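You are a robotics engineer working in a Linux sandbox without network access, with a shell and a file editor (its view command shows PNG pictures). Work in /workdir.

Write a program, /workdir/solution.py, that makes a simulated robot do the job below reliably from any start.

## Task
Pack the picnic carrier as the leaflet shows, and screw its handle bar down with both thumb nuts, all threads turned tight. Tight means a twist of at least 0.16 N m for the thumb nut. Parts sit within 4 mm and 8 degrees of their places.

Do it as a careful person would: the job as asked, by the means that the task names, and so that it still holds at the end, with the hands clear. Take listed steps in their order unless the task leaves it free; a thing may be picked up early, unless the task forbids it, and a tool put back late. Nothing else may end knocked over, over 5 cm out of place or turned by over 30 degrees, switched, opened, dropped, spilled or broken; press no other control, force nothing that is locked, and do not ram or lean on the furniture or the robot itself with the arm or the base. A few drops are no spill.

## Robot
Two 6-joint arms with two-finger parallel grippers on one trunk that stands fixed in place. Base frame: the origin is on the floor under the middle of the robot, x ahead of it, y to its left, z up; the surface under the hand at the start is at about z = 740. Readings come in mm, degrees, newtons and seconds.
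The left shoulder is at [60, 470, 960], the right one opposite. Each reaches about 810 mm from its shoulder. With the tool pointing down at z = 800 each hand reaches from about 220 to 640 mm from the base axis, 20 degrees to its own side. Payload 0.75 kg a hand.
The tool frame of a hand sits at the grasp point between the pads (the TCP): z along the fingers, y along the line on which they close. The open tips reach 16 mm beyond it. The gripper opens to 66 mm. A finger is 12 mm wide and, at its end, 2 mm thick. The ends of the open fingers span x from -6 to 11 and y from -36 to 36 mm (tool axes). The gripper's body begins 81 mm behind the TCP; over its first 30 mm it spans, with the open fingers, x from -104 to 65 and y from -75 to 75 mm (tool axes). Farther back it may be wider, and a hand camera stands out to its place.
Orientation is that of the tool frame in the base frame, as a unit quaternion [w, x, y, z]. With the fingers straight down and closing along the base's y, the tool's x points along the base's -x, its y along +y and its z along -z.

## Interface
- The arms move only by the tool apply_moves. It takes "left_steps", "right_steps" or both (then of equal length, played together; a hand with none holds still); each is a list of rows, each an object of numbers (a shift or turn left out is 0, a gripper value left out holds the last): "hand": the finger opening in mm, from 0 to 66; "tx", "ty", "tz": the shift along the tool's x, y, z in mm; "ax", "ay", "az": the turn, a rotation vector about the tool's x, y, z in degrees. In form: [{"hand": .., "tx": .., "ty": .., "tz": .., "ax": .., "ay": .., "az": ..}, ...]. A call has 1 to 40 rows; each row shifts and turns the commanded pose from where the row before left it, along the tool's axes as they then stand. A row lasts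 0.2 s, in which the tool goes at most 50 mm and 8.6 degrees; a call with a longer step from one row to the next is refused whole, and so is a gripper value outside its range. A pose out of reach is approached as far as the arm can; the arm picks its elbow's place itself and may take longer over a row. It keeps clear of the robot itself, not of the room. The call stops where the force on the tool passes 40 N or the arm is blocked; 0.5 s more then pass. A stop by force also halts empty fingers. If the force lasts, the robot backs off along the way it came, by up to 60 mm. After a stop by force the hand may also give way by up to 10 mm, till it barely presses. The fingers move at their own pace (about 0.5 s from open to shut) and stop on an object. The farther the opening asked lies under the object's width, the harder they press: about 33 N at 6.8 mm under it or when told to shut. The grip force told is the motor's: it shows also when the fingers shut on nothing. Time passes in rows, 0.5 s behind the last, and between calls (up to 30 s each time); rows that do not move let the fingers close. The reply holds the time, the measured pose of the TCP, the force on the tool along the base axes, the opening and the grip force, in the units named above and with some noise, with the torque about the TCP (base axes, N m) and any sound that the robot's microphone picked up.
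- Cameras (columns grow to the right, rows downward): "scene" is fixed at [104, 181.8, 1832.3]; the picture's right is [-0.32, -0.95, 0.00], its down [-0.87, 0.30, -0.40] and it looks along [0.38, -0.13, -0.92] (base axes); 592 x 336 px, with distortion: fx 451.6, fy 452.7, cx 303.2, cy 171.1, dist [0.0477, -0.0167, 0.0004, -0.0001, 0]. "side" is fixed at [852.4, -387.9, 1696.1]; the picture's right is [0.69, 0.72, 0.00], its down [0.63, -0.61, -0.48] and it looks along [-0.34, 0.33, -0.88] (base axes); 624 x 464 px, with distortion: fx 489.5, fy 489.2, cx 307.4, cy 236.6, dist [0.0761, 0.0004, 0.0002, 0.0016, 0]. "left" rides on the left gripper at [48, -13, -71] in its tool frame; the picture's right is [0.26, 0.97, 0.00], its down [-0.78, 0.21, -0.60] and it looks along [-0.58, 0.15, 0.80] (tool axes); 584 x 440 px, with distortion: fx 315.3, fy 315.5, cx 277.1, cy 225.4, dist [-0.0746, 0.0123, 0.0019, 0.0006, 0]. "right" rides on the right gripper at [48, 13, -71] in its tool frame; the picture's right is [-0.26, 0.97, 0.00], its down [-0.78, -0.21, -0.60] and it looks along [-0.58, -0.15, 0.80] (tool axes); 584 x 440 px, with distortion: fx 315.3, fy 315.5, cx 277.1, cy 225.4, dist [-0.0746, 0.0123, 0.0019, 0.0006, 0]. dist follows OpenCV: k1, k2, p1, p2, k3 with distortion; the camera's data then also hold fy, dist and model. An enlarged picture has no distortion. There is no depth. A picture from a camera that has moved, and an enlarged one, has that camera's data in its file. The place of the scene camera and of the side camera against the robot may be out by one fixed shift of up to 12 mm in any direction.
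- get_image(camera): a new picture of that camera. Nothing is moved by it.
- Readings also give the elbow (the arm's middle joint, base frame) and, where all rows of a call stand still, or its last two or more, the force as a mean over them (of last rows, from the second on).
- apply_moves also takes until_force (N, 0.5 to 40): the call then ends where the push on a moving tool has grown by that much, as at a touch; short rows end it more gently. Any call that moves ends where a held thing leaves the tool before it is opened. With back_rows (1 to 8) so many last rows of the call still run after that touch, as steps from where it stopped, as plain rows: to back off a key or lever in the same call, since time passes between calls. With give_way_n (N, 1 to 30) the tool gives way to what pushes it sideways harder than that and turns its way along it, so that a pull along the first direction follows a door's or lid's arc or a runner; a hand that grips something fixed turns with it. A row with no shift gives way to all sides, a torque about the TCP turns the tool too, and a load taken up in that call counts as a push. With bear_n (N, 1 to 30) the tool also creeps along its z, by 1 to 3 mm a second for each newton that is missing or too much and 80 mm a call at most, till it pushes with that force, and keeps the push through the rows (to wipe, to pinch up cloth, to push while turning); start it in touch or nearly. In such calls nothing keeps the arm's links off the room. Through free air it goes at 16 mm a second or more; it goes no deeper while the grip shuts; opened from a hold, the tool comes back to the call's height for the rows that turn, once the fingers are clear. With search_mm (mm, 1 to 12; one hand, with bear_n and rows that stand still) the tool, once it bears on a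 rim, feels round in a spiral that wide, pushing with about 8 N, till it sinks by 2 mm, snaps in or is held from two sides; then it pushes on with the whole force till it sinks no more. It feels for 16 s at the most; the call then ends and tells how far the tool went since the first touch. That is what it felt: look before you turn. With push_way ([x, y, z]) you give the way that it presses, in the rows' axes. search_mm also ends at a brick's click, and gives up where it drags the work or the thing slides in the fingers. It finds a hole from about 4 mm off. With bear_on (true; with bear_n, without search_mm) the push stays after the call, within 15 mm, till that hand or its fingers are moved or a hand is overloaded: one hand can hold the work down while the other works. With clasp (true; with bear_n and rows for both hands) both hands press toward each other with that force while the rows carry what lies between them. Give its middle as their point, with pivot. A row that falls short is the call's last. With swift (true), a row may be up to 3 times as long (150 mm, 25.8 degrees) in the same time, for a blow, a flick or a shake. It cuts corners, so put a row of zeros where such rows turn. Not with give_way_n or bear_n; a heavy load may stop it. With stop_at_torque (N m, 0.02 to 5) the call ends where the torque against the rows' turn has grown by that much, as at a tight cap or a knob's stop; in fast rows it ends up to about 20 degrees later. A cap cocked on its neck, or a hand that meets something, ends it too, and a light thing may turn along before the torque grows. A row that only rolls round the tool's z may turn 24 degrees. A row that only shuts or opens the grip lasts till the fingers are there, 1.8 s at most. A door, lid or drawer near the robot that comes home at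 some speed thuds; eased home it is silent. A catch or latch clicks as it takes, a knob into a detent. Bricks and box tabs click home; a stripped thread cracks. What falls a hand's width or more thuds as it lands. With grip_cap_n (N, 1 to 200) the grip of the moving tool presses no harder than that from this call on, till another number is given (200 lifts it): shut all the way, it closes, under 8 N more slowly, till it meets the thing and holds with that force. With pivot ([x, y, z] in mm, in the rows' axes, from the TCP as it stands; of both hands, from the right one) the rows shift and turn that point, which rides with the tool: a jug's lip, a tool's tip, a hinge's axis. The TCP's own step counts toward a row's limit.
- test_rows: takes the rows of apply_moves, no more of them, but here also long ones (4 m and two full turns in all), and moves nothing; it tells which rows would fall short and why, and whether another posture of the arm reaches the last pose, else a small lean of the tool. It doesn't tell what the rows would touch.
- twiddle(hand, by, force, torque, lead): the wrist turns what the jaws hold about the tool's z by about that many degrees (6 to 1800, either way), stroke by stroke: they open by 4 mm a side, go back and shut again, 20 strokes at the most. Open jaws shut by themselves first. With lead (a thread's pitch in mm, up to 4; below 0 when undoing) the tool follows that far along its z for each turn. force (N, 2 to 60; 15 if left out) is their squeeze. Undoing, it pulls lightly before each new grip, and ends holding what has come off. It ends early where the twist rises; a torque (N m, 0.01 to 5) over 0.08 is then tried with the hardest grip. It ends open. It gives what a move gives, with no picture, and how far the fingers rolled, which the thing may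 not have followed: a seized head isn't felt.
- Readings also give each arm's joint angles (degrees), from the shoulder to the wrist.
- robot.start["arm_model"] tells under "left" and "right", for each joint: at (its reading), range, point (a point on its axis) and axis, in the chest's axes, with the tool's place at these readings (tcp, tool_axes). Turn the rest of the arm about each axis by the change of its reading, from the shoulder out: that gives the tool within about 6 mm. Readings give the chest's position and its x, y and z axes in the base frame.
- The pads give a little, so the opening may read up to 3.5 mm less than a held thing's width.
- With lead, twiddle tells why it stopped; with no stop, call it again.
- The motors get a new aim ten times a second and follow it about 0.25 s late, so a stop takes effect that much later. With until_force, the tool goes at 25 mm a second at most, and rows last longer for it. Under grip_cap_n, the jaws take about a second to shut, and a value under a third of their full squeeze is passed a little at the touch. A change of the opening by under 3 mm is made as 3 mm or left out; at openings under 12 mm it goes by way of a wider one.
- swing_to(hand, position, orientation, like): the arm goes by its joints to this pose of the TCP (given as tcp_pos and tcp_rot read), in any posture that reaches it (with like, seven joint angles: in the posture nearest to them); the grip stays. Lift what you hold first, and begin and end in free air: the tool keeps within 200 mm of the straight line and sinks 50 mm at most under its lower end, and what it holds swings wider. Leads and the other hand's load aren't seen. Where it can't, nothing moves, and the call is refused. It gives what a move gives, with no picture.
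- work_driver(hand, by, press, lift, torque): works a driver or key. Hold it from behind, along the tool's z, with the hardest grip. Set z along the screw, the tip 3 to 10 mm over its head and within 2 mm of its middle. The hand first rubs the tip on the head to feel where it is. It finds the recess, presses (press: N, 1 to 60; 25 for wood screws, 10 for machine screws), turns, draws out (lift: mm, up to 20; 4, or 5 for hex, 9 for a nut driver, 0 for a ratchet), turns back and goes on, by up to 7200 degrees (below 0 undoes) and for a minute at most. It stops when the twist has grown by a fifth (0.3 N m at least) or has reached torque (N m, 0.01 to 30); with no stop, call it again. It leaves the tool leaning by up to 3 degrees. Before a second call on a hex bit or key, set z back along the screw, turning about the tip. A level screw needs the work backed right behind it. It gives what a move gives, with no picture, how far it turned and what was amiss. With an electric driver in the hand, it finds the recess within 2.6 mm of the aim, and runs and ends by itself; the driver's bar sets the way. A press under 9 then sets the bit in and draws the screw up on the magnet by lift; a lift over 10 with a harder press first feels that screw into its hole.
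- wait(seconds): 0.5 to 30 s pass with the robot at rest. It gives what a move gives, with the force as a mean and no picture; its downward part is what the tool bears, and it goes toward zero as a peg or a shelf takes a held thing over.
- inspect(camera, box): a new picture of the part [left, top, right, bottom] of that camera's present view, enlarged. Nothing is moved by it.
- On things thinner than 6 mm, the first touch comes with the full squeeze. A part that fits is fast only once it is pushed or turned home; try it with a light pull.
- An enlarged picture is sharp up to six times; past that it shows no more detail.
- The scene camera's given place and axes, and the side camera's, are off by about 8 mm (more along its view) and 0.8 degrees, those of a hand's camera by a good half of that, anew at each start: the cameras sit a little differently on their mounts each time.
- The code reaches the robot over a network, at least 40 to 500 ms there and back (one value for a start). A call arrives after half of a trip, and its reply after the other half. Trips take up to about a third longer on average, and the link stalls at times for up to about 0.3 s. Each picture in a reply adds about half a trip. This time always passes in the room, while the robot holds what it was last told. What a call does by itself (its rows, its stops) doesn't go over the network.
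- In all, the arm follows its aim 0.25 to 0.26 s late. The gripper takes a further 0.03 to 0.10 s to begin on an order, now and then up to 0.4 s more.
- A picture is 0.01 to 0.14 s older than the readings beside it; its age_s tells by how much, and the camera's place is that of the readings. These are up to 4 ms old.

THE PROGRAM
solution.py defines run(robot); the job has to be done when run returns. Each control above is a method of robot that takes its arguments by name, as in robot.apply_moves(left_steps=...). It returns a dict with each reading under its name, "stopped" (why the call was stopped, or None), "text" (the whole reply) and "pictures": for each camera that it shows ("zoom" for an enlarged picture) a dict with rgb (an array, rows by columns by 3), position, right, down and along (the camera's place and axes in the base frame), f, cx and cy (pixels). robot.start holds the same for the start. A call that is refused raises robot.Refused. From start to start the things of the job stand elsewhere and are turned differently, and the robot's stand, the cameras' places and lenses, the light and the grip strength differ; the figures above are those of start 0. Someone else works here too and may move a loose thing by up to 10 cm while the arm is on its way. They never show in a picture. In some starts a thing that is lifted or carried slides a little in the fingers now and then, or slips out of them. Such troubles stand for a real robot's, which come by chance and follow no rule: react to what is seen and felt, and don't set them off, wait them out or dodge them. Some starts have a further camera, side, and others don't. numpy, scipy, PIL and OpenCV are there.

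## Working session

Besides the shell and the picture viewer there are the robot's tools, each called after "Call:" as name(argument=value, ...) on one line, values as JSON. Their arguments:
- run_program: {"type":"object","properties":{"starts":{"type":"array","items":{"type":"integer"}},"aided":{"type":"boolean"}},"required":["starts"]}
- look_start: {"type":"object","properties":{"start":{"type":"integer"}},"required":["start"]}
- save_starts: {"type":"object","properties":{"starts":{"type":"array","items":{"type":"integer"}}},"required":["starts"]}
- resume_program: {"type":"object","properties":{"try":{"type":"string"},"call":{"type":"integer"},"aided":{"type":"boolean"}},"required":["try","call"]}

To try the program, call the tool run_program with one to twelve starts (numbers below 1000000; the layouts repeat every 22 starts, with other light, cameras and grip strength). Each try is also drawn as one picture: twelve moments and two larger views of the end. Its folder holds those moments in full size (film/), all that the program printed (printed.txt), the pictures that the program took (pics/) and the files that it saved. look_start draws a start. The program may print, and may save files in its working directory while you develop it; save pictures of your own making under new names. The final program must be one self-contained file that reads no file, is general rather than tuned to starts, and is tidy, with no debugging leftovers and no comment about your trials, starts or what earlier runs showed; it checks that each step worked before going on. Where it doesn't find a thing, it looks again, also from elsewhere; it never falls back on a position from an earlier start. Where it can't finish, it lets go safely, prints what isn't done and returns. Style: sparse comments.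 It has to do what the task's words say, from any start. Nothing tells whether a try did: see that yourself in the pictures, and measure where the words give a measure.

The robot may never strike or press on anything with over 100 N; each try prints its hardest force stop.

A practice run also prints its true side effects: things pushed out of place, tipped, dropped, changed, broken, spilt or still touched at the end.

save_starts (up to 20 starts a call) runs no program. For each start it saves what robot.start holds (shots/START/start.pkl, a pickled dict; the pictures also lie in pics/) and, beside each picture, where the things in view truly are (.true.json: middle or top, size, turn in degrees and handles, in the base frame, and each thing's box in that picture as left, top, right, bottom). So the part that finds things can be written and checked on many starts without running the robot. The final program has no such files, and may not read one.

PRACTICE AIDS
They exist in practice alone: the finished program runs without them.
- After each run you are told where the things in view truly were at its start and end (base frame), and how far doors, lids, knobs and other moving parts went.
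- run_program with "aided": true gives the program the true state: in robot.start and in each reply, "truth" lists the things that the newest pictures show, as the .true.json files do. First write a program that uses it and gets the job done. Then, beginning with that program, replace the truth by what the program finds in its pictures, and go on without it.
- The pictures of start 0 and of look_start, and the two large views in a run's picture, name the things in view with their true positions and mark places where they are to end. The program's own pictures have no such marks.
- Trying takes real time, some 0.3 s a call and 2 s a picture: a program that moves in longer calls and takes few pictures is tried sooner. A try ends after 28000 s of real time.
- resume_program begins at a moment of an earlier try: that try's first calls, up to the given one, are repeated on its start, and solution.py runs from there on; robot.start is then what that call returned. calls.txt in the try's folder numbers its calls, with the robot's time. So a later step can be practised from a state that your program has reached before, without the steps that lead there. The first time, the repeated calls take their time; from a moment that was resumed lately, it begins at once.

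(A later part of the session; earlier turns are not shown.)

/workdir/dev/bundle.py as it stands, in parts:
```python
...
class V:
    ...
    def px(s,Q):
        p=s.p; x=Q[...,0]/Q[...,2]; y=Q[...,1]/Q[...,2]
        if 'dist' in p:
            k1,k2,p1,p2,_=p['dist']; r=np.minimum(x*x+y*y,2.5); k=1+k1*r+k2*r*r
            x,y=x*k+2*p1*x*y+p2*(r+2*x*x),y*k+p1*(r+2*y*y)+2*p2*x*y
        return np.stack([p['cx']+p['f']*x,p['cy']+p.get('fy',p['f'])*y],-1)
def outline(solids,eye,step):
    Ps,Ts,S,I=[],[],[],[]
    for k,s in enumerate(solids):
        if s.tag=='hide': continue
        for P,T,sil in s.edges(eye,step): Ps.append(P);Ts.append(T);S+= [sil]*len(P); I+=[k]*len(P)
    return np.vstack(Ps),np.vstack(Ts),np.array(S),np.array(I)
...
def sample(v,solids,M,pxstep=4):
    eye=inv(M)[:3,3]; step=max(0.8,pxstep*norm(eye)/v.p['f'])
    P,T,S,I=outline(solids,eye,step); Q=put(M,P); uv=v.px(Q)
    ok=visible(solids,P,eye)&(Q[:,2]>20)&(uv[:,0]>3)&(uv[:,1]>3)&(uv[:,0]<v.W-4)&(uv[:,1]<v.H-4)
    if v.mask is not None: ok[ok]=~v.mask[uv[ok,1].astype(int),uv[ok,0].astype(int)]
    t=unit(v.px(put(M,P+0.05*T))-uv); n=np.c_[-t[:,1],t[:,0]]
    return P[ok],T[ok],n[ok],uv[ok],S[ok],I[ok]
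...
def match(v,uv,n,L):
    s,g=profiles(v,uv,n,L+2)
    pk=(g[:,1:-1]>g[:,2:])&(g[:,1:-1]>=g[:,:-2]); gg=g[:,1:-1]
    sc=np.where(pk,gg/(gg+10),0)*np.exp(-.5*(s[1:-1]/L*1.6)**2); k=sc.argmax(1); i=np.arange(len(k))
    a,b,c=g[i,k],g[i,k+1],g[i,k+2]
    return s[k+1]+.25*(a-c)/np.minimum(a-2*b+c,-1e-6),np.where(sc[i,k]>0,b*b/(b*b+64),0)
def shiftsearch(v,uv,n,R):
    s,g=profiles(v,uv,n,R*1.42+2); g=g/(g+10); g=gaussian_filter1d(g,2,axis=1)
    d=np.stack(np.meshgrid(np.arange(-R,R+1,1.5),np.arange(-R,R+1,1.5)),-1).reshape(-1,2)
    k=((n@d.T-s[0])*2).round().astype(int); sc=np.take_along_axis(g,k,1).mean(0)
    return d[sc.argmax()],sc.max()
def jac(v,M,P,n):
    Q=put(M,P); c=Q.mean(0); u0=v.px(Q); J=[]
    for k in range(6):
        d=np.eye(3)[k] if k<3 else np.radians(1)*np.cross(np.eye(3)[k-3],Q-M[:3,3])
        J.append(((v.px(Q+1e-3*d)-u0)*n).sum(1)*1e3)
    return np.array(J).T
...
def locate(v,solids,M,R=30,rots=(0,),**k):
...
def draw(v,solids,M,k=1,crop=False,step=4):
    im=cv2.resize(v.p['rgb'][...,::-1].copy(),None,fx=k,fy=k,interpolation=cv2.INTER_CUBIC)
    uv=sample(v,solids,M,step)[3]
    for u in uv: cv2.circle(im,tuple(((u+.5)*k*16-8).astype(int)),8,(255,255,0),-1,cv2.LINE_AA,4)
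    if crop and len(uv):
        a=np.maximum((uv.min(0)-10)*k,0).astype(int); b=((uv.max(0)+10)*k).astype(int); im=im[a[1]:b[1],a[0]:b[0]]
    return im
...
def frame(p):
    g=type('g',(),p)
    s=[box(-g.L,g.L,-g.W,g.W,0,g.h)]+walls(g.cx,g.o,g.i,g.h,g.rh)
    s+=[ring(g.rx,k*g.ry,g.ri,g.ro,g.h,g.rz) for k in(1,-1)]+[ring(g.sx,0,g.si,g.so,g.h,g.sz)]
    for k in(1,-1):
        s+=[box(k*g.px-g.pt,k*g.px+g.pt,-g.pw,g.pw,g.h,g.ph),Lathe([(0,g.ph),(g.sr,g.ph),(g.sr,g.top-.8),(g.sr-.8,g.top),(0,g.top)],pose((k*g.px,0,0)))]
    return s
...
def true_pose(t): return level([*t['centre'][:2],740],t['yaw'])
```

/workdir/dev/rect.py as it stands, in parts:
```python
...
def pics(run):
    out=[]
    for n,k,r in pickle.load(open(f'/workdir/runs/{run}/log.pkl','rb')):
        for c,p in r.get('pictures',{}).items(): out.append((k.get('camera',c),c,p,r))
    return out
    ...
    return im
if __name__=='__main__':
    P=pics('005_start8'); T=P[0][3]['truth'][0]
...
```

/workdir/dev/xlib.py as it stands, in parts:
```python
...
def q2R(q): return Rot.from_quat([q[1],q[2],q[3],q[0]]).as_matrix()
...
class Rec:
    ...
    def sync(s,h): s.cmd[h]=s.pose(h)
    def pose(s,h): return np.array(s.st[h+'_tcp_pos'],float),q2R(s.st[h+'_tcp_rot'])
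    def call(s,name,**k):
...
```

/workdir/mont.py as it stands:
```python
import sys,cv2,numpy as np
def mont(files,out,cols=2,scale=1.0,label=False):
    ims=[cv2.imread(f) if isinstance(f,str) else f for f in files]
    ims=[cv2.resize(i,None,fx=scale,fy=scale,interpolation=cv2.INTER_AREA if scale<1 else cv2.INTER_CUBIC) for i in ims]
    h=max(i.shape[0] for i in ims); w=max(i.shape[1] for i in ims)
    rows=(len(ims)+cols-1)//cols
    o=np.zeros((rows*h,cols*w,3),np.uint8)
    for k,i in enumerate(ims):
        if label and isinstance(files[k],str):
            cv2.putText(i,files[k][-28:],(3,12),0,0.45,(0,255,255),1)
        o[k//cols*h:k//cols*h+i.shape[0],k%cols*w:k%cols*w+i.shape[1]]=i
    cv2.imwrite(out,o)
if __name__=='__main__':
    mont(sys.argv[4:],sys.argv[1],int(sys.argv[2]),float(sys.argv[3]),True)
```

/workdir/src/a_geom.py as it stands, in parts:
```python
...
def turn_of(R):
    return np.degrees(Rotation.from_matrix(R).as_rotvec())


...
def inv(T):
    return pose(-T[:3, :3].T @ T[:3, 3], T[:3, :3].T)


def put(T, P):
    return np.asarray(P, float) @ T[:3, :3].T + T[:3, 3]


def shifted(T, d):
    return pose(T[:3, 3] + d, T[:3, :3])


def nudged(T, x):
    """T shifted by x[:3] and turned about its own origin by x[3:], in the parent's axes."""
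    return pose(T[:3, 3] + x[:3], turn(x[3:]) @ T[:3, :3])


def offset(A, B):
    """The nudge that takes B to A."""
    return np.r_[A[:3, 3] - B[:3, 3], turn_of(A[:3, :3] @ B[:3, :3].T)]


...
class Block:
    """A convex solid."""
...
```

Call:
run_program(starts=[8,15,4], aided=true)

```text
start 8: the program crashed; ended at 199 s after 166 calls; force stops 0; side effects: none; picture: runs/006_start8/film.png
truly, at the start (base frame, mm): carrier frame middle [446.0, 41.0, 836.0], turned 89.0 degrees; green tier middle [667.0, 529.0, 763.0], turned -108.0 degrees; white tier middle [450.0, 500.0, 763.0], turned -103.0 degrees; pink tier middle [579.0, 289.0, 763.0], turned 146.0 degrees; cross divider middle [323.0, -161.0, 755.0], turned 80.0 degrees; tier lid middle [362.0, 341.0, 754.0], turned -76.0 degrees; sake flask middle [725.0, -229.0, 798.0], turned -57.0 degrees; sake cup middle [325.0, 169.0, 754.0], turned 38.0 degrees; sake flask middle [594.0, -213.0, 798.0], turned -74.0 degrees; sake cup middle [474.0, -181.0, 754.0], turned -41.0 degrees; spice shaker middle [560.0, -116.0, 780.0], turned 132.0 degrees; handle bar middle [473.0, -379.0, 765.0], turned 70.0 degrees; thumb nut middle [584.0, -34.0, 748.0], turned 72.0 degrees; thumb nut middle [308.0, -57.0, 748.0], turned 35.0 degrees
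truly, at the end (base frame, mm): carrier frame middle [446.0, 41.0, 836.0], turned 89.0 degrees; green tier middle [667.0, 529.0, 763.0], turned -108.0 degrees; white tier middle [450.0, 500.0, 763.0], turned -103.0 degrees; pink tier middle [579.0, 289.0, 763.0], turned 146.0 degrees; cross divider middle [323.0, -161.0, 755.0], turned 80.0 degrees; tier lid middle [362.0, 341.0, 754.0], turned -76.0 degrees; sake flask middle [725.0, -229.0, 798.0], turned -57.0 degrees; sake cup middle [325.0, 169.0, 754.0], turned 38.0 degrees; sake flask middle [594.0, -213.0, 798.0], turned -74.0 degrees; sake cup middle [474.0, -181.0, 754.0], turned -41.0 degrees; spice shaker middle [560.0, -116.0, 780.0], turned 132.0 degrees; handle bar middle [473.0, -379.0, 765.0], turned 70.0 degrees; thumb nut middle [584.0, -34.0, 748.0], turned 72.0 degrees; thumb nut middle [308.0, -57.0, 748.0], turned 35.0 degrees; leaflet middle [775.0, 95.0, 873.0], turned -90.0 degrees
err [  2.19  -0.72 -17.25] [-1.6   1.41 -0.13] F [8.9, 9.2, 3.5] gap 65.9 0.0 None []
swing right t 150.2 cmd [ 287.07 -125.03 1031.1 ] err [  2.33  -0.27 -11.6 ] [-1.53  1.06 -0.74] F [4.6, 6.1, 0.6] gap 65.9 0.0 None []
go right t 153.8 cmd [ 329.54  -64.53 1013.92] err [ -2.74  -3.57 -10.92] [-1.36  1.01 -0.09] F [-7.0, -9.4, -3.0] gap 65.9 0.0 None []
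go right t 157.3 cmd [ 431.29  -71.04 1044.43] err [ -8.89  -0.06 -11.23] [-0.11  0.5  -0.32] F [-5.0, -5.5, -0.3] gap 65.9 0.0 None []
go right t 160.3 cmd [ 454.12  -87.6  1057.58] err [-20.42   7.9  -30.28] [-1.35  1.72 -5.25] F [0.1, 0.2, -2.9] gap 65.9 0.1 None []
swing right t 162.0 cmd [393.47 -80.32 999.44] err [  2.63  -1.68 -19.14] [-1.67  1.22  0.36] F [12.4, 13.7, 2.9] gap 65.9 0.0 None []
go right t 168.4 cmd [336.75  23.07 985.24] err [  3.55  -2.07 -20.94] [-2.06  1.21 -0.79] F [8.5, 13.1, 0.1] gap 65.9 0.0 None []
go right t 175.7 cmd [ 319.05   -2.83 1019.92] err [-3.25 -0.57 -9.82] [-1.22  0.46  0.78] F [-9.5, -16.5, -6.7] gap 65.9 0.1 None []
go right t 179.7 cmd [ 300.7  -123.52 1055.79] err [  0.4    2.72 -10.89] [-1.74  1.01 -0.21] F [5.3, 9.7, 4.1] gap 65.9 0.0 None []
swing right t 180.9 cmd [351.62 -77.54 991.52] err [-3.52 -2.16 -9.42] [-1.16  0.85  0.7 ] F [-7.3, -10.0, -3.9] gap 65.9 0.0 None []
go right t 187.8 cmd [ 399.58  -65.5  1036.96] err [ -0.68   2.8  -17.06] [-1.53  1.27  0.46] F [8.9, 11.0, 1.7] gap 65.9 0.1 None []
go right t 194.6 cmd [ 308.17  -25.4  1027.66] err [ 0.23 -3.2  -9.56] [-1.4   0.87 -0.59] F [-7.5, -13.4, -5.9] gap 65.9 0.0 None []
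go right t 198.6 cmd [ 425.21  -84.54 1057.95] err [ -1.51  -2.16 -17.35] [-1.77  1.64 -0.36] F [-5.5, -4.5, -5.5] gap 65.9 0.1 None []
Traceback (most recent call last):
  File "solution.py", line 69, in run
    x=r.call('swing_to',hand=h,position=list(map(float,p)),orientation=R2q(R)) if k%4==0 else None
      ~~~~~~^^^^^^^^^^^^^^^^^^^^^^^^^^^^^^^^^^^^^^^^^^^^^^^^^^^^^^^^^^^^^^^^^^
  File "solution.py", line 19, in call
    r=getattr(s.r,name)(**k); s.log.append((name,k,r))
Refused: it found no way there; nothing moved

start 15: the program ran to its end; ended at 236 s after 186 calls; force stops 0; side effects: none; picture: runs/006_start15/film.png
truly, at the start (base frame, mm): carrier frame middle [352.0, 39.0, 836.0], turned -90.0 degrees; green tier middle [623.0, 435.0, 763.0], turned 158.0 degrees; white tier middle [369.0, 450.0, 763.0], turned -79.0 degrees; pink tier middle [469.0, 261.0, 763.0], turned -106.0 degrees; cross divider middle [367.0, -155.0, 755.0], turned -90.0 degrees; tier lid middle [319.0, 268.0, 754.0], turned -90.0 degrees; sake flask middle [504.0, -82.0, 798.0], turned 88.0 degrees; sake cup middle [510.0, -199.0, 754.0], turned 10.0 degrees; sake flask middle [597.0, 140.0, 798.0], turned 125.0 degrees; sake cup middle [376.0, -267.0, 754.0], turned -105.0 degrees; spice shaker middle [481.0, 118.0, 780.0], turned 58.0 degrees; handle bar middle [409.0, -443.0, 765.0], turned 47.0 degrees; thumb nut middle [742.0, -277.0, 748.0], turned 45.0 degrees; thumb nut middle [622.0, -385.0, 748.0], turned -4.0 degrees
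truly, at the end (base frame, mm): carrier frame middle [352.0, 39.0, 836.0], turned -90.0 degrees; green tier middle [623.0, 435.0, 763.0], turned 158.0 degrees; white tier middle [369.0, 450.0, 763.0], turned -79.0 degrees; pink tier middle [469.0, 261.0, 763.0], turned -106.0 degrees; cross divider middle [367.0, -155.0, 755.0], turned -90.0 degrees; tier lid middle [319.0, 268.0, 754.0], turned -90.0 degrees; sake flask middle [504.0, -82.0, 798.0], turned 88.0 degrees; sake cup middle [510.0, -199.0, 754.0], turned 10.0 degrees; sake flask middle [597.0, 140.0, 798.0], turned 125.0 degrees; sake cup middle [376.0, -267.0, 754.0], turned -105.0 degrees; spice shaker middle [481.0, 118.0, 780.0], turned 58.0 degrees; handle bar middle [409.0, -443.0, 765.0], turned 47.0 degrees; thumb nut middle [742.0, -277.0, 748.0], turned 45.0 degrees; thumb nut middle [622.0, -385.0, 748.0], turned -4.0 degrees
.75] err [  2.99   0.08 -12.85] [-1.67  0.78 -0.09] F [5.2, 7.3, 1.8] gap 65.9 0.0 None []
swing right t 158.3 cmd [ 193.07 -127.03 1031.1 ] err [ 1.23 -2.87 -8.4 ] [-1.29  0.53 -0.74] F [-1.4, -4.5, -3.4] gap 65.9 0.2 None []
go right t 162.2 cmd [ 235.54  -66.53 1013.92] err [-4.74 -3.87 -9.22] [-1.72  0.68 -0.27] F [-4.8, -9.0, -1.9] gap 65.9 0.0 None []
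go right t 166.6 cmd [ 355.05  -53.95 1044.43] err [-1.25 -0.55 -8.93] [-1.36  0.93 -0.18] F [-10.8, -14.3, -7.6] gap 65.9 0.1 None []
go right t 170.7 cmd [ 386.64  -63.88 1057.58] err [-2.04 -0.22 -8.48] [-1.33  0.98 -0.31] F [-13.3, -15.0, -7.5] gap 65.9 0.1 None []
swing right t 172.6 cmd [299.47 -82.32 999.44] err [  2.33  -0.68 -14.64] [-1.61  1.12 -0.05] F [7.9, 12.1, 1.4] gap 65.9 0.1 None []
go right t 179.3 cmd [242.75  21.07 985.24] err [  2.35  -2.27 -16.34] [-1.81  0.55 -0.44] F [4.6, 12.6, -0.2] gap 65.9 0.2 None []
go right t 186.8 cmd [ 225.05   -4.83 1019.92] err [-3.05 -2.57 -9.42] [-1.33  0.42  0.68] F [-5.2, -14.1, -5.1] gap 65.9 0.0 None []
go right t 191.1 cmd [ 206.7  -125.52 1055.79] err [-1.4   2.62 -8.19] [-1.32  0.68  0.06] F [3.2, 10.2, 3.9] gap 65.9 0.1 None []
swing right t 192.4 cmd [257.62 -79.54 991.52] err [-3.92 -3.46 -8.32] [-1.16  0.6   0.59] F [-5.0, -9.5, -2.6] gap 65.9 0.0 None []
go right t 199.9 cmd [ 305.58  -67.5  1036.96] err [ -1.88   1.7  -13.56] [-1.73  0.82  0.04] F [5.0, 10.1, 2.3] gap 65.9 0.0 None []
go right t 207.6 cmd [ 214.17  -27.4  1027.66] err [ 1.43 -3.4  -9.06] [-1.37  0.26  0.28] F [-3.3, -11.6, -5.2] gap 65.9 0.1 None []
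go right t 212.0 cmd [ 331.21  -86.54 1057.95] err [ -0.11   1.44 -14.95] [-1.65  1.32 -0.03] F [7.2, 10.9, 3.6] gap 65.9 0.1 None []
swing right t 213.4 cmd [ 270.73  -11.22 1033.83] err [-0.73 -2.38 -9.83] [-1.29  0.5   0.37] F [-7.3, -15.1, -5.1] gap 65.9 0.0 None []
go right t 217.0 cmd [ 214.24  -49.05 1035.82] err [  2.56  -0.35 -13.82] [-1.71  0.81 -0.17] F [5.5, 11.1, 3.0] gap 65.9 0.0 None []
go right t 221.4 cmd [ 336.75 -110.97  993.38] err [-4.55 -2.23 -7.68] [-0.97  1.   -0.01] F [-8.0, -9.4, -2.8] gap 65.9 0.0 None []
go right t 225.9 cmd [ 195.8  -101.98 1057.21] err [ 2.    0.38 -9.61] [-1.43  0.63 -0.07] F [4.7, 9.9, 2.1] gap 65.9 0.1 None []
swing right t 227.6 cmd [ 334.84 -115.39 1005.28] err [-4.24 -2.51 -8.18] [-1.17  0.93 -0.1 ] F [-6.9, -8.5, -2.9] gap 65.9 0.1 None []
go right t 233.3 cmd [ 231.86   26.07 1040.89] err [ 1.34 -0.47 -8.59] [-1.36  0.74  0.21] F [-6.0, -18.3, -7.7] gap 65.9 0.0 None []

start 4: the program ran to its end; ended at 262 s after 186 calls; force stops 0; side effects: none; picture: runs/006_start4/film.png
truly, at the start (base frame, mm): carrier frame middle [394.0, -10.0, 836.0], turned 178.0 degrees; green tier middle [578.0, 336.0, 763.0], turned 119.0 degrees; white tier middle [361.0, 351.0, 763.0], turned 35.0 degrees; pink tier middle [531.0, 172.0, 763.0], turned 93.0 degrees; cross divider middle [314.0, -342.0, 755.0], turned 9.0 degrees; tier lid middle [331.0, 170.0, 754.0], turned 143.0 degrees; sake flask middle [561.0, -200.0, 798.0], turned -141.0 degrees; sake cup middle [588.0, -22.0, 754.0], turned 172.0 degrees; sake flask middle [325.0, -183.0, 798.0], turned 71.0 degrees; sake cup middle [440.0, -249.0, 754.0], turned -87.0 degrees; spice shaker middle [407.0, -350.0, 780.0], turned 17.0 degrees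; handle bar middle [496.0, -519.0, 765.0], turned -52.0 degrees; thumb nut middle [419.0, -157.0, 748.0], turned -6.0 degrees; thumb nut middle [242.0, -136.0, 748.0], turned -60.0 degrees; leaflet middle [745.0, -60.0, 873.0], turned -92.0 degrees
truly, at the end (base frame, mm): carrier frame middle [394.0, -10.0, 836.0], turned 178.0 degrees; green tier middle [578.0, 336.0, 763.0], turned 119.0 degrees; white tier middle [361.0, 351.0, 763.0], turned 35.0 degrees; pink tier middle [531.0, 172.0, 763.0], turned 93.0 degrees; cross divider middle [314.0, -342.0, 755.0], turned 9.0 degrees; tier lid middle [331.0, 170.0, 754.0], turned 143.0 degrees; sake flask middle [561.0, -200.0, 798.0], turned -141.0 degrees; sake cup middle [588.0, -22.0, 754.0], turned 172.0 degrees; sake flask middle [325.0, -183.0, 798.0], turned 71.0 degrees; sake cup middle [440.0, -249.0, 754.0], turned -87.0 degrees; spice shaker middle [407.0, -350.0, 780.0], turned 17.0 degrees; handle bar middle [496.0, -519.0, 765.0], turned -52.0 degrees; thumb nut middle [419.0, -157.0, 748.0], turned -6.0 degrees; thumb nut middle [242.0, -136.0, 748.0], turned -60.0 degrees
 1052.75] err [  2.99  -0.62 -11.85] [-1.37  1.36 -0.02] F [6.2, 7.1, 3.0] gap 66.0 0.1 None []
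swing right t 176.8 cmd [ 235.07 -176.03 1031.1 ] err [ 2.13  0.03 -8.1 ] [-1.21  0.67 -0.6 ] F [5.3, 7.2, 2.1] gap 66.0 0.0 None []
go right t 181.3 cmd [ 277.54 -115.53 1013.92] err [-4.84 -1.87 -8.22] [-1.49  0.79  0.14] F [-5.1, -5.9, -1.6] gap 66.0 0.1 None []
go right t 186.2 cmd [ 397.05 -102.95 1044.43] err [-2.95  0.25 -8.83] [-0.96  0.67 -0.02] F [-10.3, -10.8, -5.0] gap 66.0 0.1 None []
go right t 190.9 cmd [ 428.64 -112.88 1057.58] err [-2.44  0.08 -8.88] [-1.02  1.   -0.46] F [-12.3, -10.8, -6.5] gap 66.0 0.1 None []
swing right t 193.1 cmd [ 341.47 -131.32  999.44] err [  2.13  -1.08 -13.74] [-1.58  1.28  0.04] F [8.5, 8.2, 1.6] gap 66.0 0.0 None []
go right t 200.2 cmd [284.75 -27.93 985.24] err [  2.05  -1.47 -16.44] [-1.67  0.75 -0.43] F [4.9, 9.8, 0.4] gap 66.0 0.0 None []
go right t 208.4 cmd [ 267.05  -53.83 1019.92] err [-3.45 -1.77 -8.32] [-1.15  0.6   0.68] F [-5.5, -9.7, -3.7] gap 66.0 0.1 None []
go right t 213.3 cmd [ 248.7  -174.52 1055.79] err [-0.9   0.52 -8.19] [-1.51  0.71  0.14] F [3.5, 8.1, 3.5] gap 66.0 0.0 None []
swing right t 215.1 cmd [ 299.62 -128.54  991.52] err [-5.02 -2.96 -7.12] [-0.96  0.69  0.59] F [-6.1, -7.1, -1.8] gap 66.0 0.1 None []
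go right t 222.9 cmd [ 347.58 -116.5  1036.96] err [ -1.18   0.9  -13.36] [-1.41  1.16  0.41] F [6.1, 5.9, 0.9] gap 66.0 0.2 None []
go right t 230.7 cmd [ 256.17  -76.4  1027.66] err [ 0.33 -3.5  -9.06] [-1.    0.55 -0.59] F [-4.2, -9.8, -3.4] gap 66.0 0.1 None []
go right t 235.6 cmd [ 373.21 -135.54 1057.95] err [ -1.31  -0.56 -15.85] [-1.78  1.34 -0.12] F [0.4, 1.8, -1.4] gap 66.0 0.1 None []
swing right t 237.2 cmd [ 312.73  -60.22 1033.83] err [-1.03 -1.98 -8.73] [-1.13  0.71  0.21] F [-5.8, -11.2, -3.9] gap 66.0 0.1 None []
go right t 241.3 cmd [ 256.24  -98.05 1035.82] err [  1.96  -0.35 -12.22] [-1.65  0.84 -0.3 ] F [4.9, 9.0, 1.4] gap 66.0 0.0 None []
go right t 246.2 cmd [ 378.75 -159.97  993.38] err [-3.55 -1.23 -8.28] [-0.84  0.81 -0.17] F [-7.9, -6.2, -2.7] gap 66.0 0.1 None []
go right t 251.3 cmd [ 237.8  -150.98 1057.21] err [ 1.8   0.78 -9.71] [-1.31  0.74  0.19] F [5.3, 7.7, 1.6] gap 66.0 0.1 None []
swing right t 253.3 cmd [ 376.84 -164.39 1005.28] err [-3.74 -2.01 -7.78] [-1.01  0.93 -0.26] F [-7.3, -5.6, -2.3] gap 66.0 0.1 None []
go right t 259.5 cmd [ 273.86  -22.93 1040.89] err [-0.46 -1.67 -9.09] [-1.16  0.66  0.21] F [-5.3, -12.5, -5.1] gap 66.0 0.1 None []
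```

```bash
cd /workdir; cat > dev/f1.py <<'E'
from bundle import *
P=pics('006_start8'); L=[p for p in P[4:] if p[0]=='left'][:8]
mont([p[2]['rgb'][...,::-1] for p in (L[0],L[2],L[4],L[1],L[3],L[5])],'/tmp/m.png',3)
for p in L: print({k:v for k,v in p[2].items() if k in('f','cx','cy','position','age_s')},p[3].get('left_finger_gap'),p[3].get('left_tcp_pos'),list(p[3].keys())[:5])
E
cd dev; python3 f1.py
```

```text
{'position': array([ 469.7,  608.3, 1022.3]), 'f': 315.3, 'cx': 277.1, 'cy': 225.4, 'age_s': 0.026} None None ['stopped', 'text', 'taken', 'truth', 'pictures']
{'position': array([ 469.7,  608.3, 1022.3]), 'f': 591.3, 'cx': 286.4, 'cy': 305.4, 'age_s': 0.026} None None ['stopped', 'text', '1.88 times; it has an f, cx and cy of its own', 'truth', 'pictures']
{'position': array([ 470.4,  608.6, 1022.1]), 'f': 315.3, 'cx': 277.1, 'cy': 225.4, 'age_s': 0.033} None None ['stopped', 'text', 'taken', 'truth', 'pictures']
{'position': array([ 470.4,  608.6, 1022.1]), 'f': 591.3, 'cx': 286.4, 'cy': 305.4, 'age_s': 0.044} None None ['stopped', 'text', '1.88 times; it has an f, cx and cy of its own', 'truth', 'pictures']
{'position': array([ 470. ,  608.9, 1022.5]), 'f': 315.3, 'cx': 277.1, 'cy': 225.4, 'age_s': 0.018} None None ['stopped', 'text', 'taken', 'truth', 'pictures']
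{'position': array([ 470. ,  608.9, 1022.5]), 'f': 591.3, 'cx': 286.4, 'cy': 305.4, 'age_s': 0.028} None None ['stopped', 'text', '1.88 times; it has an f, cx and cy of its own', 'truth', 'pictures']
{'position': array([ 469.8,  609. , 1022.2]), 'f': 315.3, 'cx': 277.1, 'cy': 225.4, 'age_s': 0.035} None None ['stopped', 'text', 'taken', 'truth', 'pictures']
{'position': array([ 469.8,  609. , 1022.2]), 'f': 591.3, 'cx': 286.4, 'cy': 305.4, 'age_s': 0.045} None None ['stopped', 'text', '1.88 times; it has an f, cx and cy of its own', 'truth', 'pictures']
```

View /tmp/m.png

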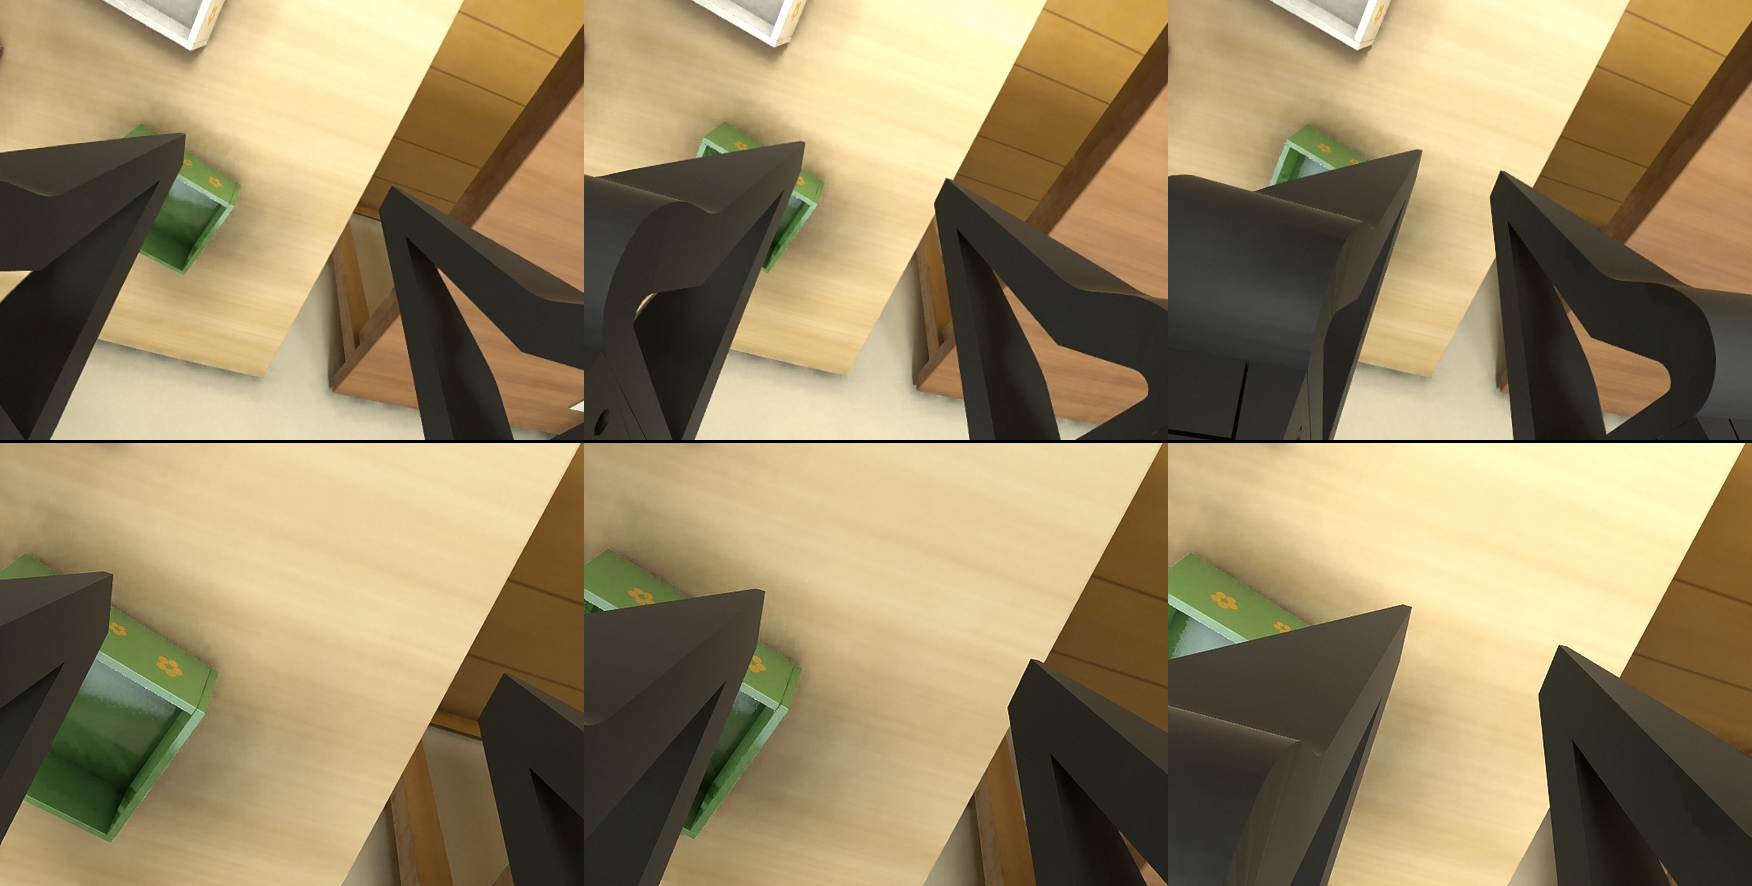

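```bash
cd /workdir; cat > dev/f2.py <<'E'
from bundle import *
from xlib import q2R
def records(run):
    out=[];st={}
    for n,k,r in pickle.load(open(f'/workdir/runs/{run}/log.pkl','rb')):
        st={**st,**{a:b for a,b in r.items() if a!='pictures'}}
        for c,p in r.get('pictures',{}).items(): out.append((k.get('camera',c),c,p,st))
    return out
def tcp(st,h): return pose(st[h+'_tcp_pos'],q2R(st[h+'_tcp_rot']))
def fingers(p,gap,zb=-25):
    g=type('g',(),p); out=[]
    for s in(1,-1):
        c=[]
        for z in(16,zb):
            d=16-z
            for x in(g.xa+g.sa*d,g.xb+g.sb*d):
                c+=[(x,s*(gap/2+g.y0+g.ki*d),z),(x,s*(gap/2+g.y0+g.t0+g.k*d),z)]
        out.append(Block(c))
    return out
FG=dict(xa=-4.5,xb=4.5,sa=-.2,sb=.3,y0=0,ki=.02,t0=1.4,k=.35)
def fsample(v,S,M):
    P,T,n,uv,sil,I=sample(v,S,M); ok=sil&(P[:,2]>-12)
    return P[ok],T[ok],n[ok],uv[ok]
def tips(v,M,gap):
    return v.px(put(M,[[4.5,gap/2,16],[4.5,-gap/2,16]]))
if __name__=='__main__':
    groups=[]
    for run in('006_start8','006_start15','006_start4'):
        R=records(run)
        for h in('left','right'):
            r0=[r for r in R if r[0]==h][0]; M=inv(V(r0[2]).T)@tcp(r0[3],h)
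            L=[r for r in R[4:] if r[0]==h][:8]
            groups.append([M,M,[(V(r[2]),r[3][h+'_finger_gap']) for r in L]])
    par=dict(FG); free=list(FG)
    for G in groups:
        best=(-1,None)
        for dz in(-6,-3,0,3,6):
            v,gap=G[2][0]; M=shifted(G[0],Z*dz); P,T,n,uv=fsample(v,fingers(par,gap),M); d,sc=shiftsearch(v,uv,n,40)
            if sc>best[0]: best=(sc,shifted(M,np.r_[d*put(M,P)[:,2].mean()/v.p['f'],0]))
        G[1]=best[1]
    for L in(20,20,14,14,10,8,6,4,3,2,2,2,2,2):
        N=len(free)+6*len(groups); H=np.zeros((N,N)); b=np.zeros(N); rs=[]
        H[:8,:8]=np.diag(1/np.array([2,2,.1,.1,1,.03,1,.1])**2)*10
        for gi,G in enumerate(groups):
            M=G[1]; ix=np.r_[np.arange(8),8+6*gi+np.arange(6)]
            Pi=np.diag(1/np.array([4,4,4,.45,.45,.45])**2)*30
            H[np.ix_(ix[8:],ix[8:])]+=Pi; b[ix[8:]]-=Pi@offset(M,G[0])
            for v,gap in G[2]:
                P,T,n,uv=fsample(v,fingers(par,gap),M); r,w=match(v,uv,n,L); w=w/(1+(r/(L/3))**2)**2; rs.append(r[w>.2])
                K=[];eye=inv(M)[:3,3];step=.5
                P0,T0,_,_=outline(fingers(par,gap),eye,step); j0=cKDTree(np.c_[P0,np.abs(T0)*3]).query(np.c_[P,np.abs(T)*3])[1]
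                for k in free:
                    Pa,Ta,_,_=outline(fingers({**par,k:par[k]+.001},gap),eye,step); dist,j=cKDTree(np.c_[Pa,np.abs(Ta)*3]).query(np.c_[P,np.abs(T)*3])
                    d=Pa[j]-P; d-=Ta[j]*(d*Ta[j]).sum(1,keepdims=True); d[dist>.6]=0
                    K.append(((v.px(put(M,P+d))-uv)*n).sum(1)/.001)
                J=np.c_[np.array(K).T,jac(v,M,P,n)]; H[np.ix_(ix,ix)]+=J.T@(J*w[:,None]); b[ix]+=J.T@(w*r)
        x=np.linalg.solve(H,b)
        for k,d in zip(free,x): par[k]+=d
        for gi,G in enumerate(groups): G[1]=nudged(G[1],x[8+6*gi:14+6*gi])
    print({k:round(float(v),3) for k,v in par.items()},np.concatenate(rs).std())
    for G in groups: print(offset(inv(G[1]),inv(G[0])))
    pickle.dump((par,[G[:2] for G in groups]),open('/tmp/fing.pkl','wb'))
    mont([draw(v,fingers(par,g),G[1]) for G in groups[:3] for v,g in (G[2][0],G[2][3],G[2][6])],'/tmp/m.png',3)
E
cd dev; time python3 f2.py
```

```text
{'xa': -2.874, 'xb': 7.114, 'sa': -0.354, 'sb': 0.2, 'y0': -0.086, 'ki': 0.1, 't0': 1.797, 'k': 0.447} 0.28283413206458646
[-2.23 -4.48 -1.56  0.04 -0.11 -0.17]
[ 6.13  5.16 -7.33 -0.13  0.09 -0.13]
[ 0.97 -6.83 -1.22 -0.36  0.1   0.28]
[-4.23  4.98 -4.72 -0.2  -0.04  0.27]
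[ 1.58 -1.62 -5.63 -0.15 -0.1  -0.36]
[-2.41 -0.15 -2.97 -0.05  0.11  0.24]
real	0m8.880s
user	0m9.186s
sys	0m0.172s
```

View /tmp/m.png

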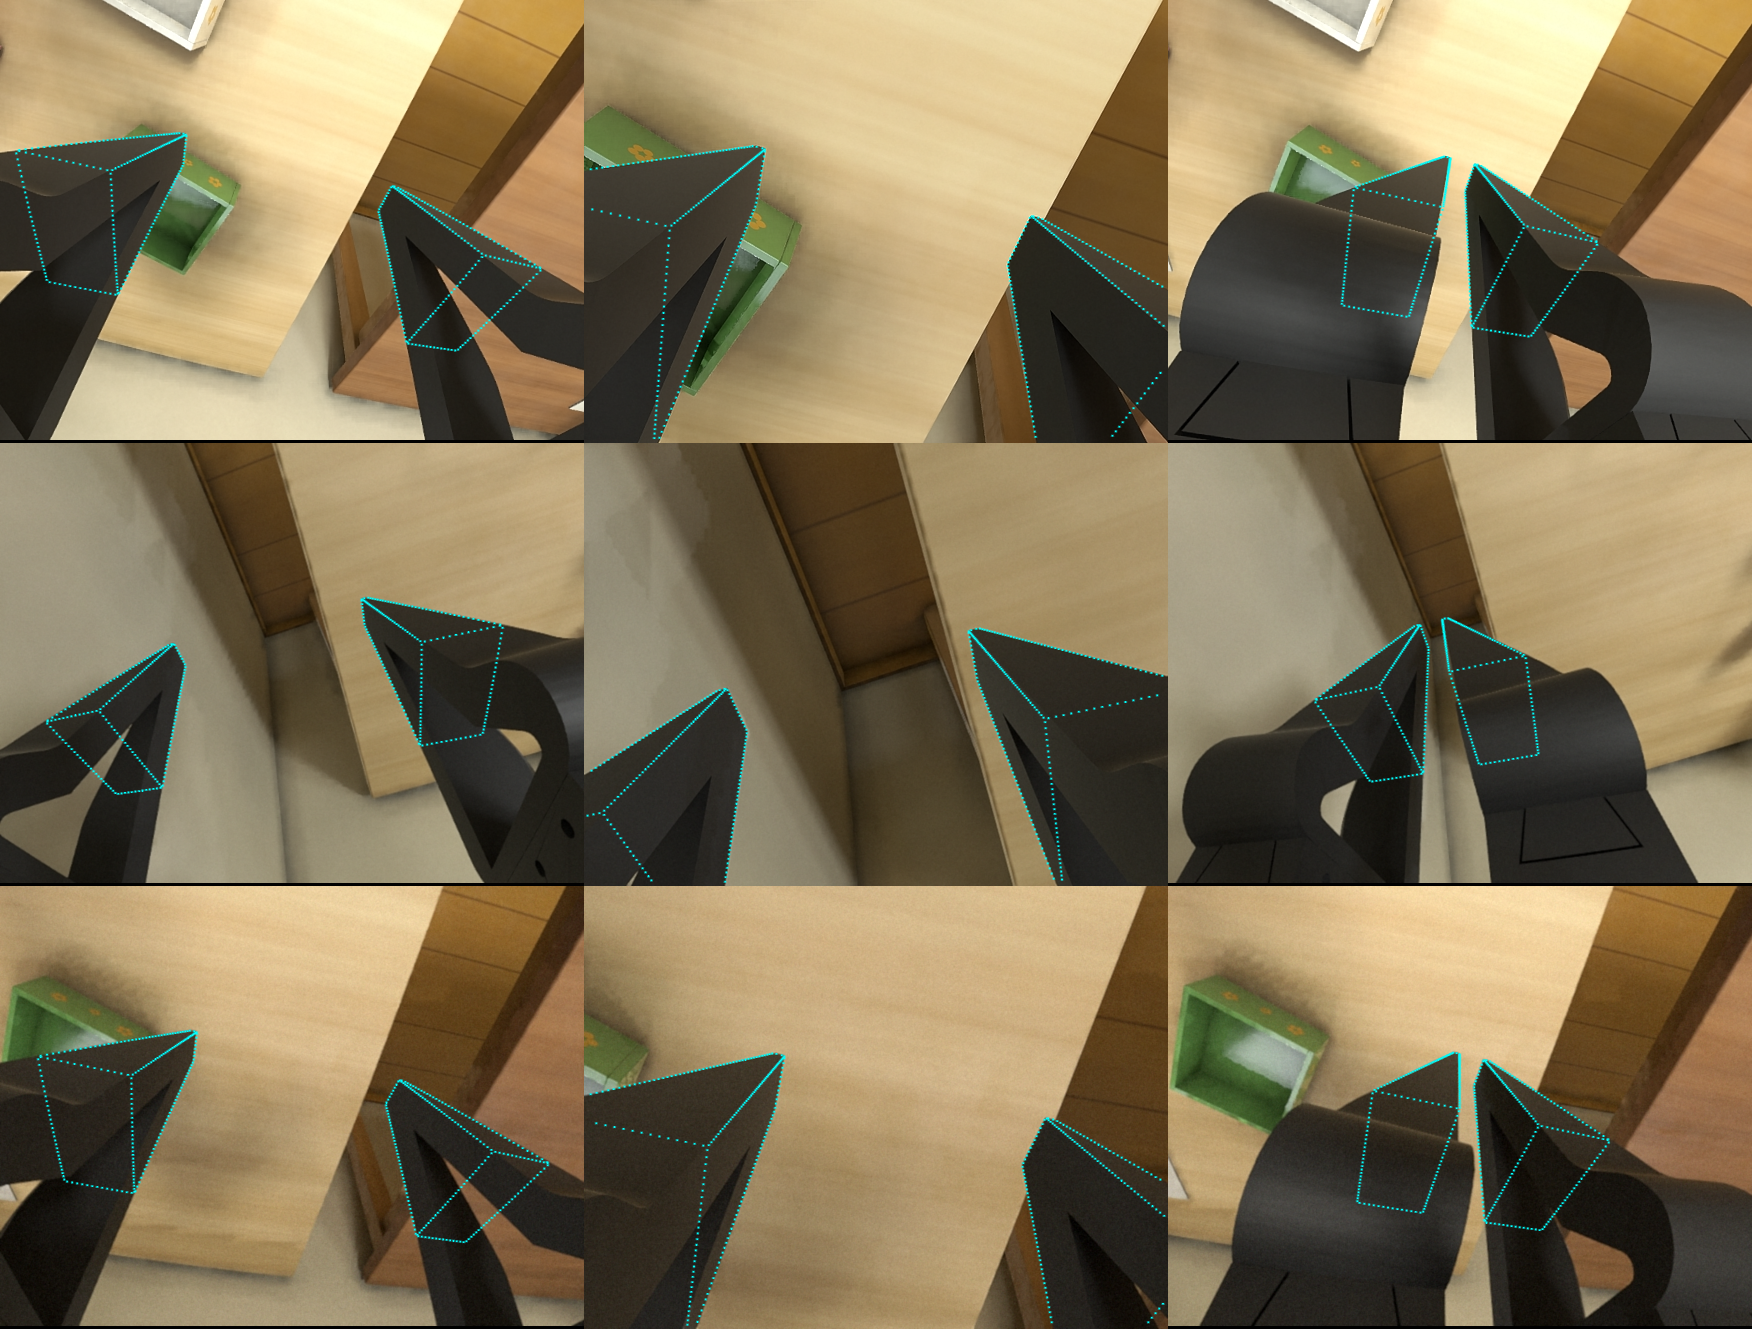

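```bash
cd /workdir; cat > dev/k1.py <<'E'
from f2 import *
FG,GR=pickle.load(open('/tmp/fing.pkl','rb'))
def hand_blocks(gap):
    out=fingers(FG,gap,-62)
    for s in(1,-1):
        out.append(Block([(x,s*(gap/2+y),z) for x,z,ys in((14,-27,(3,23)),(24,-35,(4,27)),(27,-44,(5,29)),(24,-54,(6,32)),(16,-75,(6,35)),(-5,-75,(6,35)),(-5,-27,(3,23))) for y in ys]))
    return out
def mask(v,M,gap):
    m=np.zeros((v.H,v.W),np.uint8)
    for b in hand_blocks(gap):
        pts=np.vstack([np.linspace(b.corners[i],b.corners[j],30) for i,j,_,_ in b.sides]); Q=put(M,pts); Q=Q[Q[:,2]>12]
        p=v.p; uv=np.c_[p['cx']+p['f']*Q[:,0]/Q[:,2],p['cy']+p['f']*Q[:,1]/Q[:,2]]; near=norm(Q[:,:2],axis=1)<1.4*Q[:,2]; uv[near]=v.px(Q[near])
        cv2.fillConvexPoly(m,cv2.convexHull(uv.astype(np.int32)),1)
    return cv2.dilate(m,np.ones((7,7),np.uint8))>0
FR.update({'W': 68, 'h': 12, 'cx': -47.3, 'o': 55, 'i': 50.2, 'rh': 17.5, 'rx': 47, 'ry': 33.0, 'ri': 23.4, 'ro': 27.06, 'rz': 29, 'sx': 91, 'si': 15.06, 'so': 18.3, 'sz': 29, 'px': 119.2, 'pt': 5.5, 'pw': 18, 'ph': 173.6, 'sr': 2.8, 'top': 192})
if __name__=='__main__':
    S=frame(FR); data=[]; gi=0; ims=[]
    for run in('006_start8','006_start15','006_start4'):
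        R=records(run); T=true_pose(R[0][3]['truth'][0])
        for h in('left','right'):
            Mf=GR[gi][1]; M0=GR[gi][0]; gi+=1
            for r in [r for r in R[4:] if r[0]==h][8:]:
                v=V(r[2]); v.mask=mask(v,Mf,66); tool=v.T@M0; M=Mf@inv(tool)@T
                M,sc=locate(v,S,M,45,(-4,-2,0,2,4)); true=T@inv(M)@Mf
                data.append(dict(run=run,h=h,v=v,M=M,sc=sc,tool=tool,st=r[3],Mf=Mf,T=T,model=R[0][3]['arm_model'][h]))
                if gi<3: print(h,round(sc,2),offset(true,tool),'tool axes',turn_of((inv(tool)@true)[:3,:3]),np.array(r[3][h+'_joint angles']))
    pickle.dump(data,open('/tmp/kin.pkl','wb'))
    v=V(records('006_start8')[12][2]); m=mask(v,GR[0][1],8); im=v.p['rgb'][...,::-1].copy(); im[m,1]+=50
    mont([draw(d['v'],S,d['M']) for d in data[::16][:8]]+[im],'/tmp/m.png',3)
E
cd dev; time python3 k1.py
```

```text
left 0.67 [-2.2   1.01  3.66 -1.68  2.15  1.62] tool axes [ 2.74  0.38 -1.55] [54.4 22.3  0.  63.5  0.2 95.8 10.5]
left 0.69 [-0.9  -1.08  2.87 -1.86  1.63  2.04] tool axes [ 1.89 -1.6  -2.04] [ 41.9  20.7   0.   75.9  -0.1  83.7 -39.4]
left 0.7 [-1.1  -1.3   3.42 -1.64  1.63  1.93] tool axes [ 2.03 -1.19 -1.87] [ 43.1  26.7   0.   66.1   0.   88.6 -31.8]
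left 0.72 [-2.26 -3.92  4.29 -1.97  1.85  1.93] tool axes [-1.29  0.84 -2.94] [ 44.7  11.6   0.   87.5   0.2  53.9 149.7]
left 0.69 [-3.6  -0.6   3.27 -1.52  1.93  1.69] tool axes [ 2.09  1.37 -1.63] [52.8 29.3  0.  58.9  0.  93.2 34.3]
left 0.34 [  0.59 -13.44  -3.53   0.76   2.3    1.23] tool axes [-2.11 -0.91 -1.44] [ 36.6  12.2   0.   91.1   0.2  51.  116.9]
left 0.71 [-1.44  0.41  3.45 -1.62  1.9   1.44] tool axes [ 2.53 -0.11 -1.39] [ 48.5  43.9   0.   37.2   0.  100.3  -3.4]
left 0.35 [-0.97 -6.54 -8.16 -0.89  2.6   1.28] tool axes [-2.14  1.   -1.9 ] [ 38.2  18.3   0.   72.6  -0.1  71.8 115.5]
left 0.73 [-1.97 -0.68  3.85 -1.64  1.74  1.59] tool axes [ 2.35 -0.61 -1.54] [ 45.1  21.4   0.   64.1  -0.2  95.9 -16. ]
left 0.71 [-0.56  0.41  3.8  -1.97  1.54  1.6 ] tool axes [ 1.28 -1.62 -2.14] [ 39.1  22.7   0.   63.9  -0.4  80.2 -50.5]
left 0.67 [-1.69 -1.05  3.53 -1.62  1.98  2.03] tool axes [ 2.57 -0.51 -1.95] [ 49.7  19.3   0.   77.7  -0.1  84.9 -12.2]
left 0.66 [-4.04 -5.03  4.98 -1.66  1.52  2.13] tool axes [-1.13 -0.24 -2.87] [  54.   -10.4    0.   114.8   -0.3   50.  -145.1]
left 0.67 [-2.38 -1.22  2.77 -1.85  1.72  2.02] tool axes [ 2.56 -0.27 -1.97] [41.8  7.7  0.  87.5  0.  86.1 -7. ]
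left 0.67 [-3.27 -0.05  3.09 -1.72  2.04  1.88] tool axes [ 2.12  1.38 -2.06] [52.7 24.7  0.  69.1  0.  82.3 36. ]
left 0.66 [-2.88 -0.61  4.37 -1.26  2.3   1.54] tool axes [ 2.05  1.69 -1.48] [60.4 28.4  0.  53.1  0.2 99.8 38.8]
left 0.71 [-2.1  -4.25  3.58 -2.06  1.71  1.93] tool axes [-2.05 -0.75 -2.48] [  48.4   12.5    0.    82.9   -0.4   71.5 -149.5]
left 0.73 [-0.66 -0.39  3.41 -1.7   1.56  1.49] tool axes [ 1.78 -1.52 -1.44] [ 41.8  30.6   0.   52.9  -0.2  98.  -41.3]
left 0.72 [-3.72 -2.14  2.82 -1.61  1.82  1.3 ] tool axes [ 0.47  1.96 -1.88] [42.8 35.4  0.  45.6  0.1 84.  69.6]
left 0.67 [-1.96 -2.8   3.91 -1.61  1.66  1.97] tool axes [ 1.97 -1.3  -1.91] [ 44.    7.2   0.   86.1  -0.1  88.2 -35.4]
left 0.69 [-2.64  0.46  4.03 -1.56  2.23  1.43] tool axes [ 2.26  1.4  -1.53] [56.8 31.   0.  49.4  0.1 97.6 33.6]
left 0.62 [-1.33 -5.52  5.3  -0.73  0.96  1.02] tool axes [ 0.18 -1.21 -0.99] [ 40.   46.    0.   29.9   0.  105.5 -94.1]
left 0.69 [-1.61  0.24  3.39 -1.74  1.97  1.77] tool axes [ 2.68 -0.21 -1.68] [50.6 25.   0.  65.  -0.1 92.  -2.4]
right 0.6 [-1.44 -3.75  0.85  1.69  2.77 -2.45] tool axes [-3.05  1.26  2.37] [59.4 32.1  0.  54.9  0.  94.5 23.2]
right 0.63 [-5.23 -0.95  3.33  1.55  2.36 -2.78] tool axes [-2.7   0.82  2.78] [52.5 18.9  0.  67.5  0.  93.6 12.7]
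right 0.6 [-3.21 -1.8   1.53  1.68  1.91 -2.85] tool axes [-2.62 -0.19  2.77] [48.7 31.5  0.  59.3  0.  90.8 -3.9]
right 0.6 [-0.3  10.02  5.95  0.48  2.31 -2.93] tool axes [ 1.18 -0.53  3.54] [ 51.6  13.1   0.   80.8   0.1  62.2 149.7]
right 0.67 [-9.45 -0.82  2.35  1.54  1.91 -3.26] tool axes [-2.29  1.13  3.18] [56.3 12.1  0.  82.   0.1 87.7 31.4]
right 0.61 [-4.44 -1.95  2.39  1.53  2.75 -3.33] tool axes [-2.4  0.2  3.9] [56.4 16.8  0.  79.2  0.  72.3 -0.9]
right 0.63 [ 0.84 -1.45  3.78  1.18  2.01 -1.49] tool axes [-2.22 -0.73  1.47] [ 47.6  50.5   0.   14.3   0.3 115.7 -29.8]
right 0.68 [ 1.88 -2.99  1.51  1.56  1.78 -1.39] tool axes [-1.23 -2.05  1.35] [ 46.2  50.7   0.   15.1   0.2 115.1 -61.3]
right 0.6 [-0.39 -2.53  2.23  1.67  2.36 -2.64] tool axes [-2.89 -0.76  2.53] [ 49.1  35.1   0.   53.3  -0.1  93.8 -20.3]
right 0.68 [ 1.91 -2.36  1.14  1.62  2.38 -3.24] tool axes [ 1.06 -0.7   4.14] [  60.4   26.4    0.    74.4   -0.3   54.2 -136.6]
right 0.62 [-1.43 -3.76  1.73  1.49  2.73 -1.91] tool axes [-2.85  1.37  1.84] [ 61.3  41.7   0.   35.8  -0.2 103.9  25.5]
right 0.62 [-5.58 -2.21  3.19  1.62  2.69 -2.99] tool axes [-2.84  0.2   3.27] [55.5  8.9  0.  81.7 -0.2 84.   0. ]
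right 0.62 [-3.34 -1.82  2.58  1.43  2.42 -3.08] tool axes [-2.85  0.43  3.01] [53.6 27.3  0.  66.   0.  88.1  2.9]
right 0.57 [-6.85  3.71  2.27  1.79  0.89 -3.13] tool axes [-0.1   0.88  3.6 ] [ 50.2  17.6   0.   77.5   0.1  60.2 149.7]
right 0.61 [-1.97 -1.93  3.22  1.14  2.9  -2.53] tool axes [-2.99  1.09  2.44] [60.6 33.4  0.  48.9  0.1 99.4 12.4]
right 0.62 [-0.14 -2.19  1.47  1.92  2.41 -2.15] tool axes [-2.74 -0.81  2.44] [ 46.6  33.5   0.   44.5  -0.1  96.3 -21.8]
real	0m53.756s
user	1m44.238s
sys	0m1.300s
```

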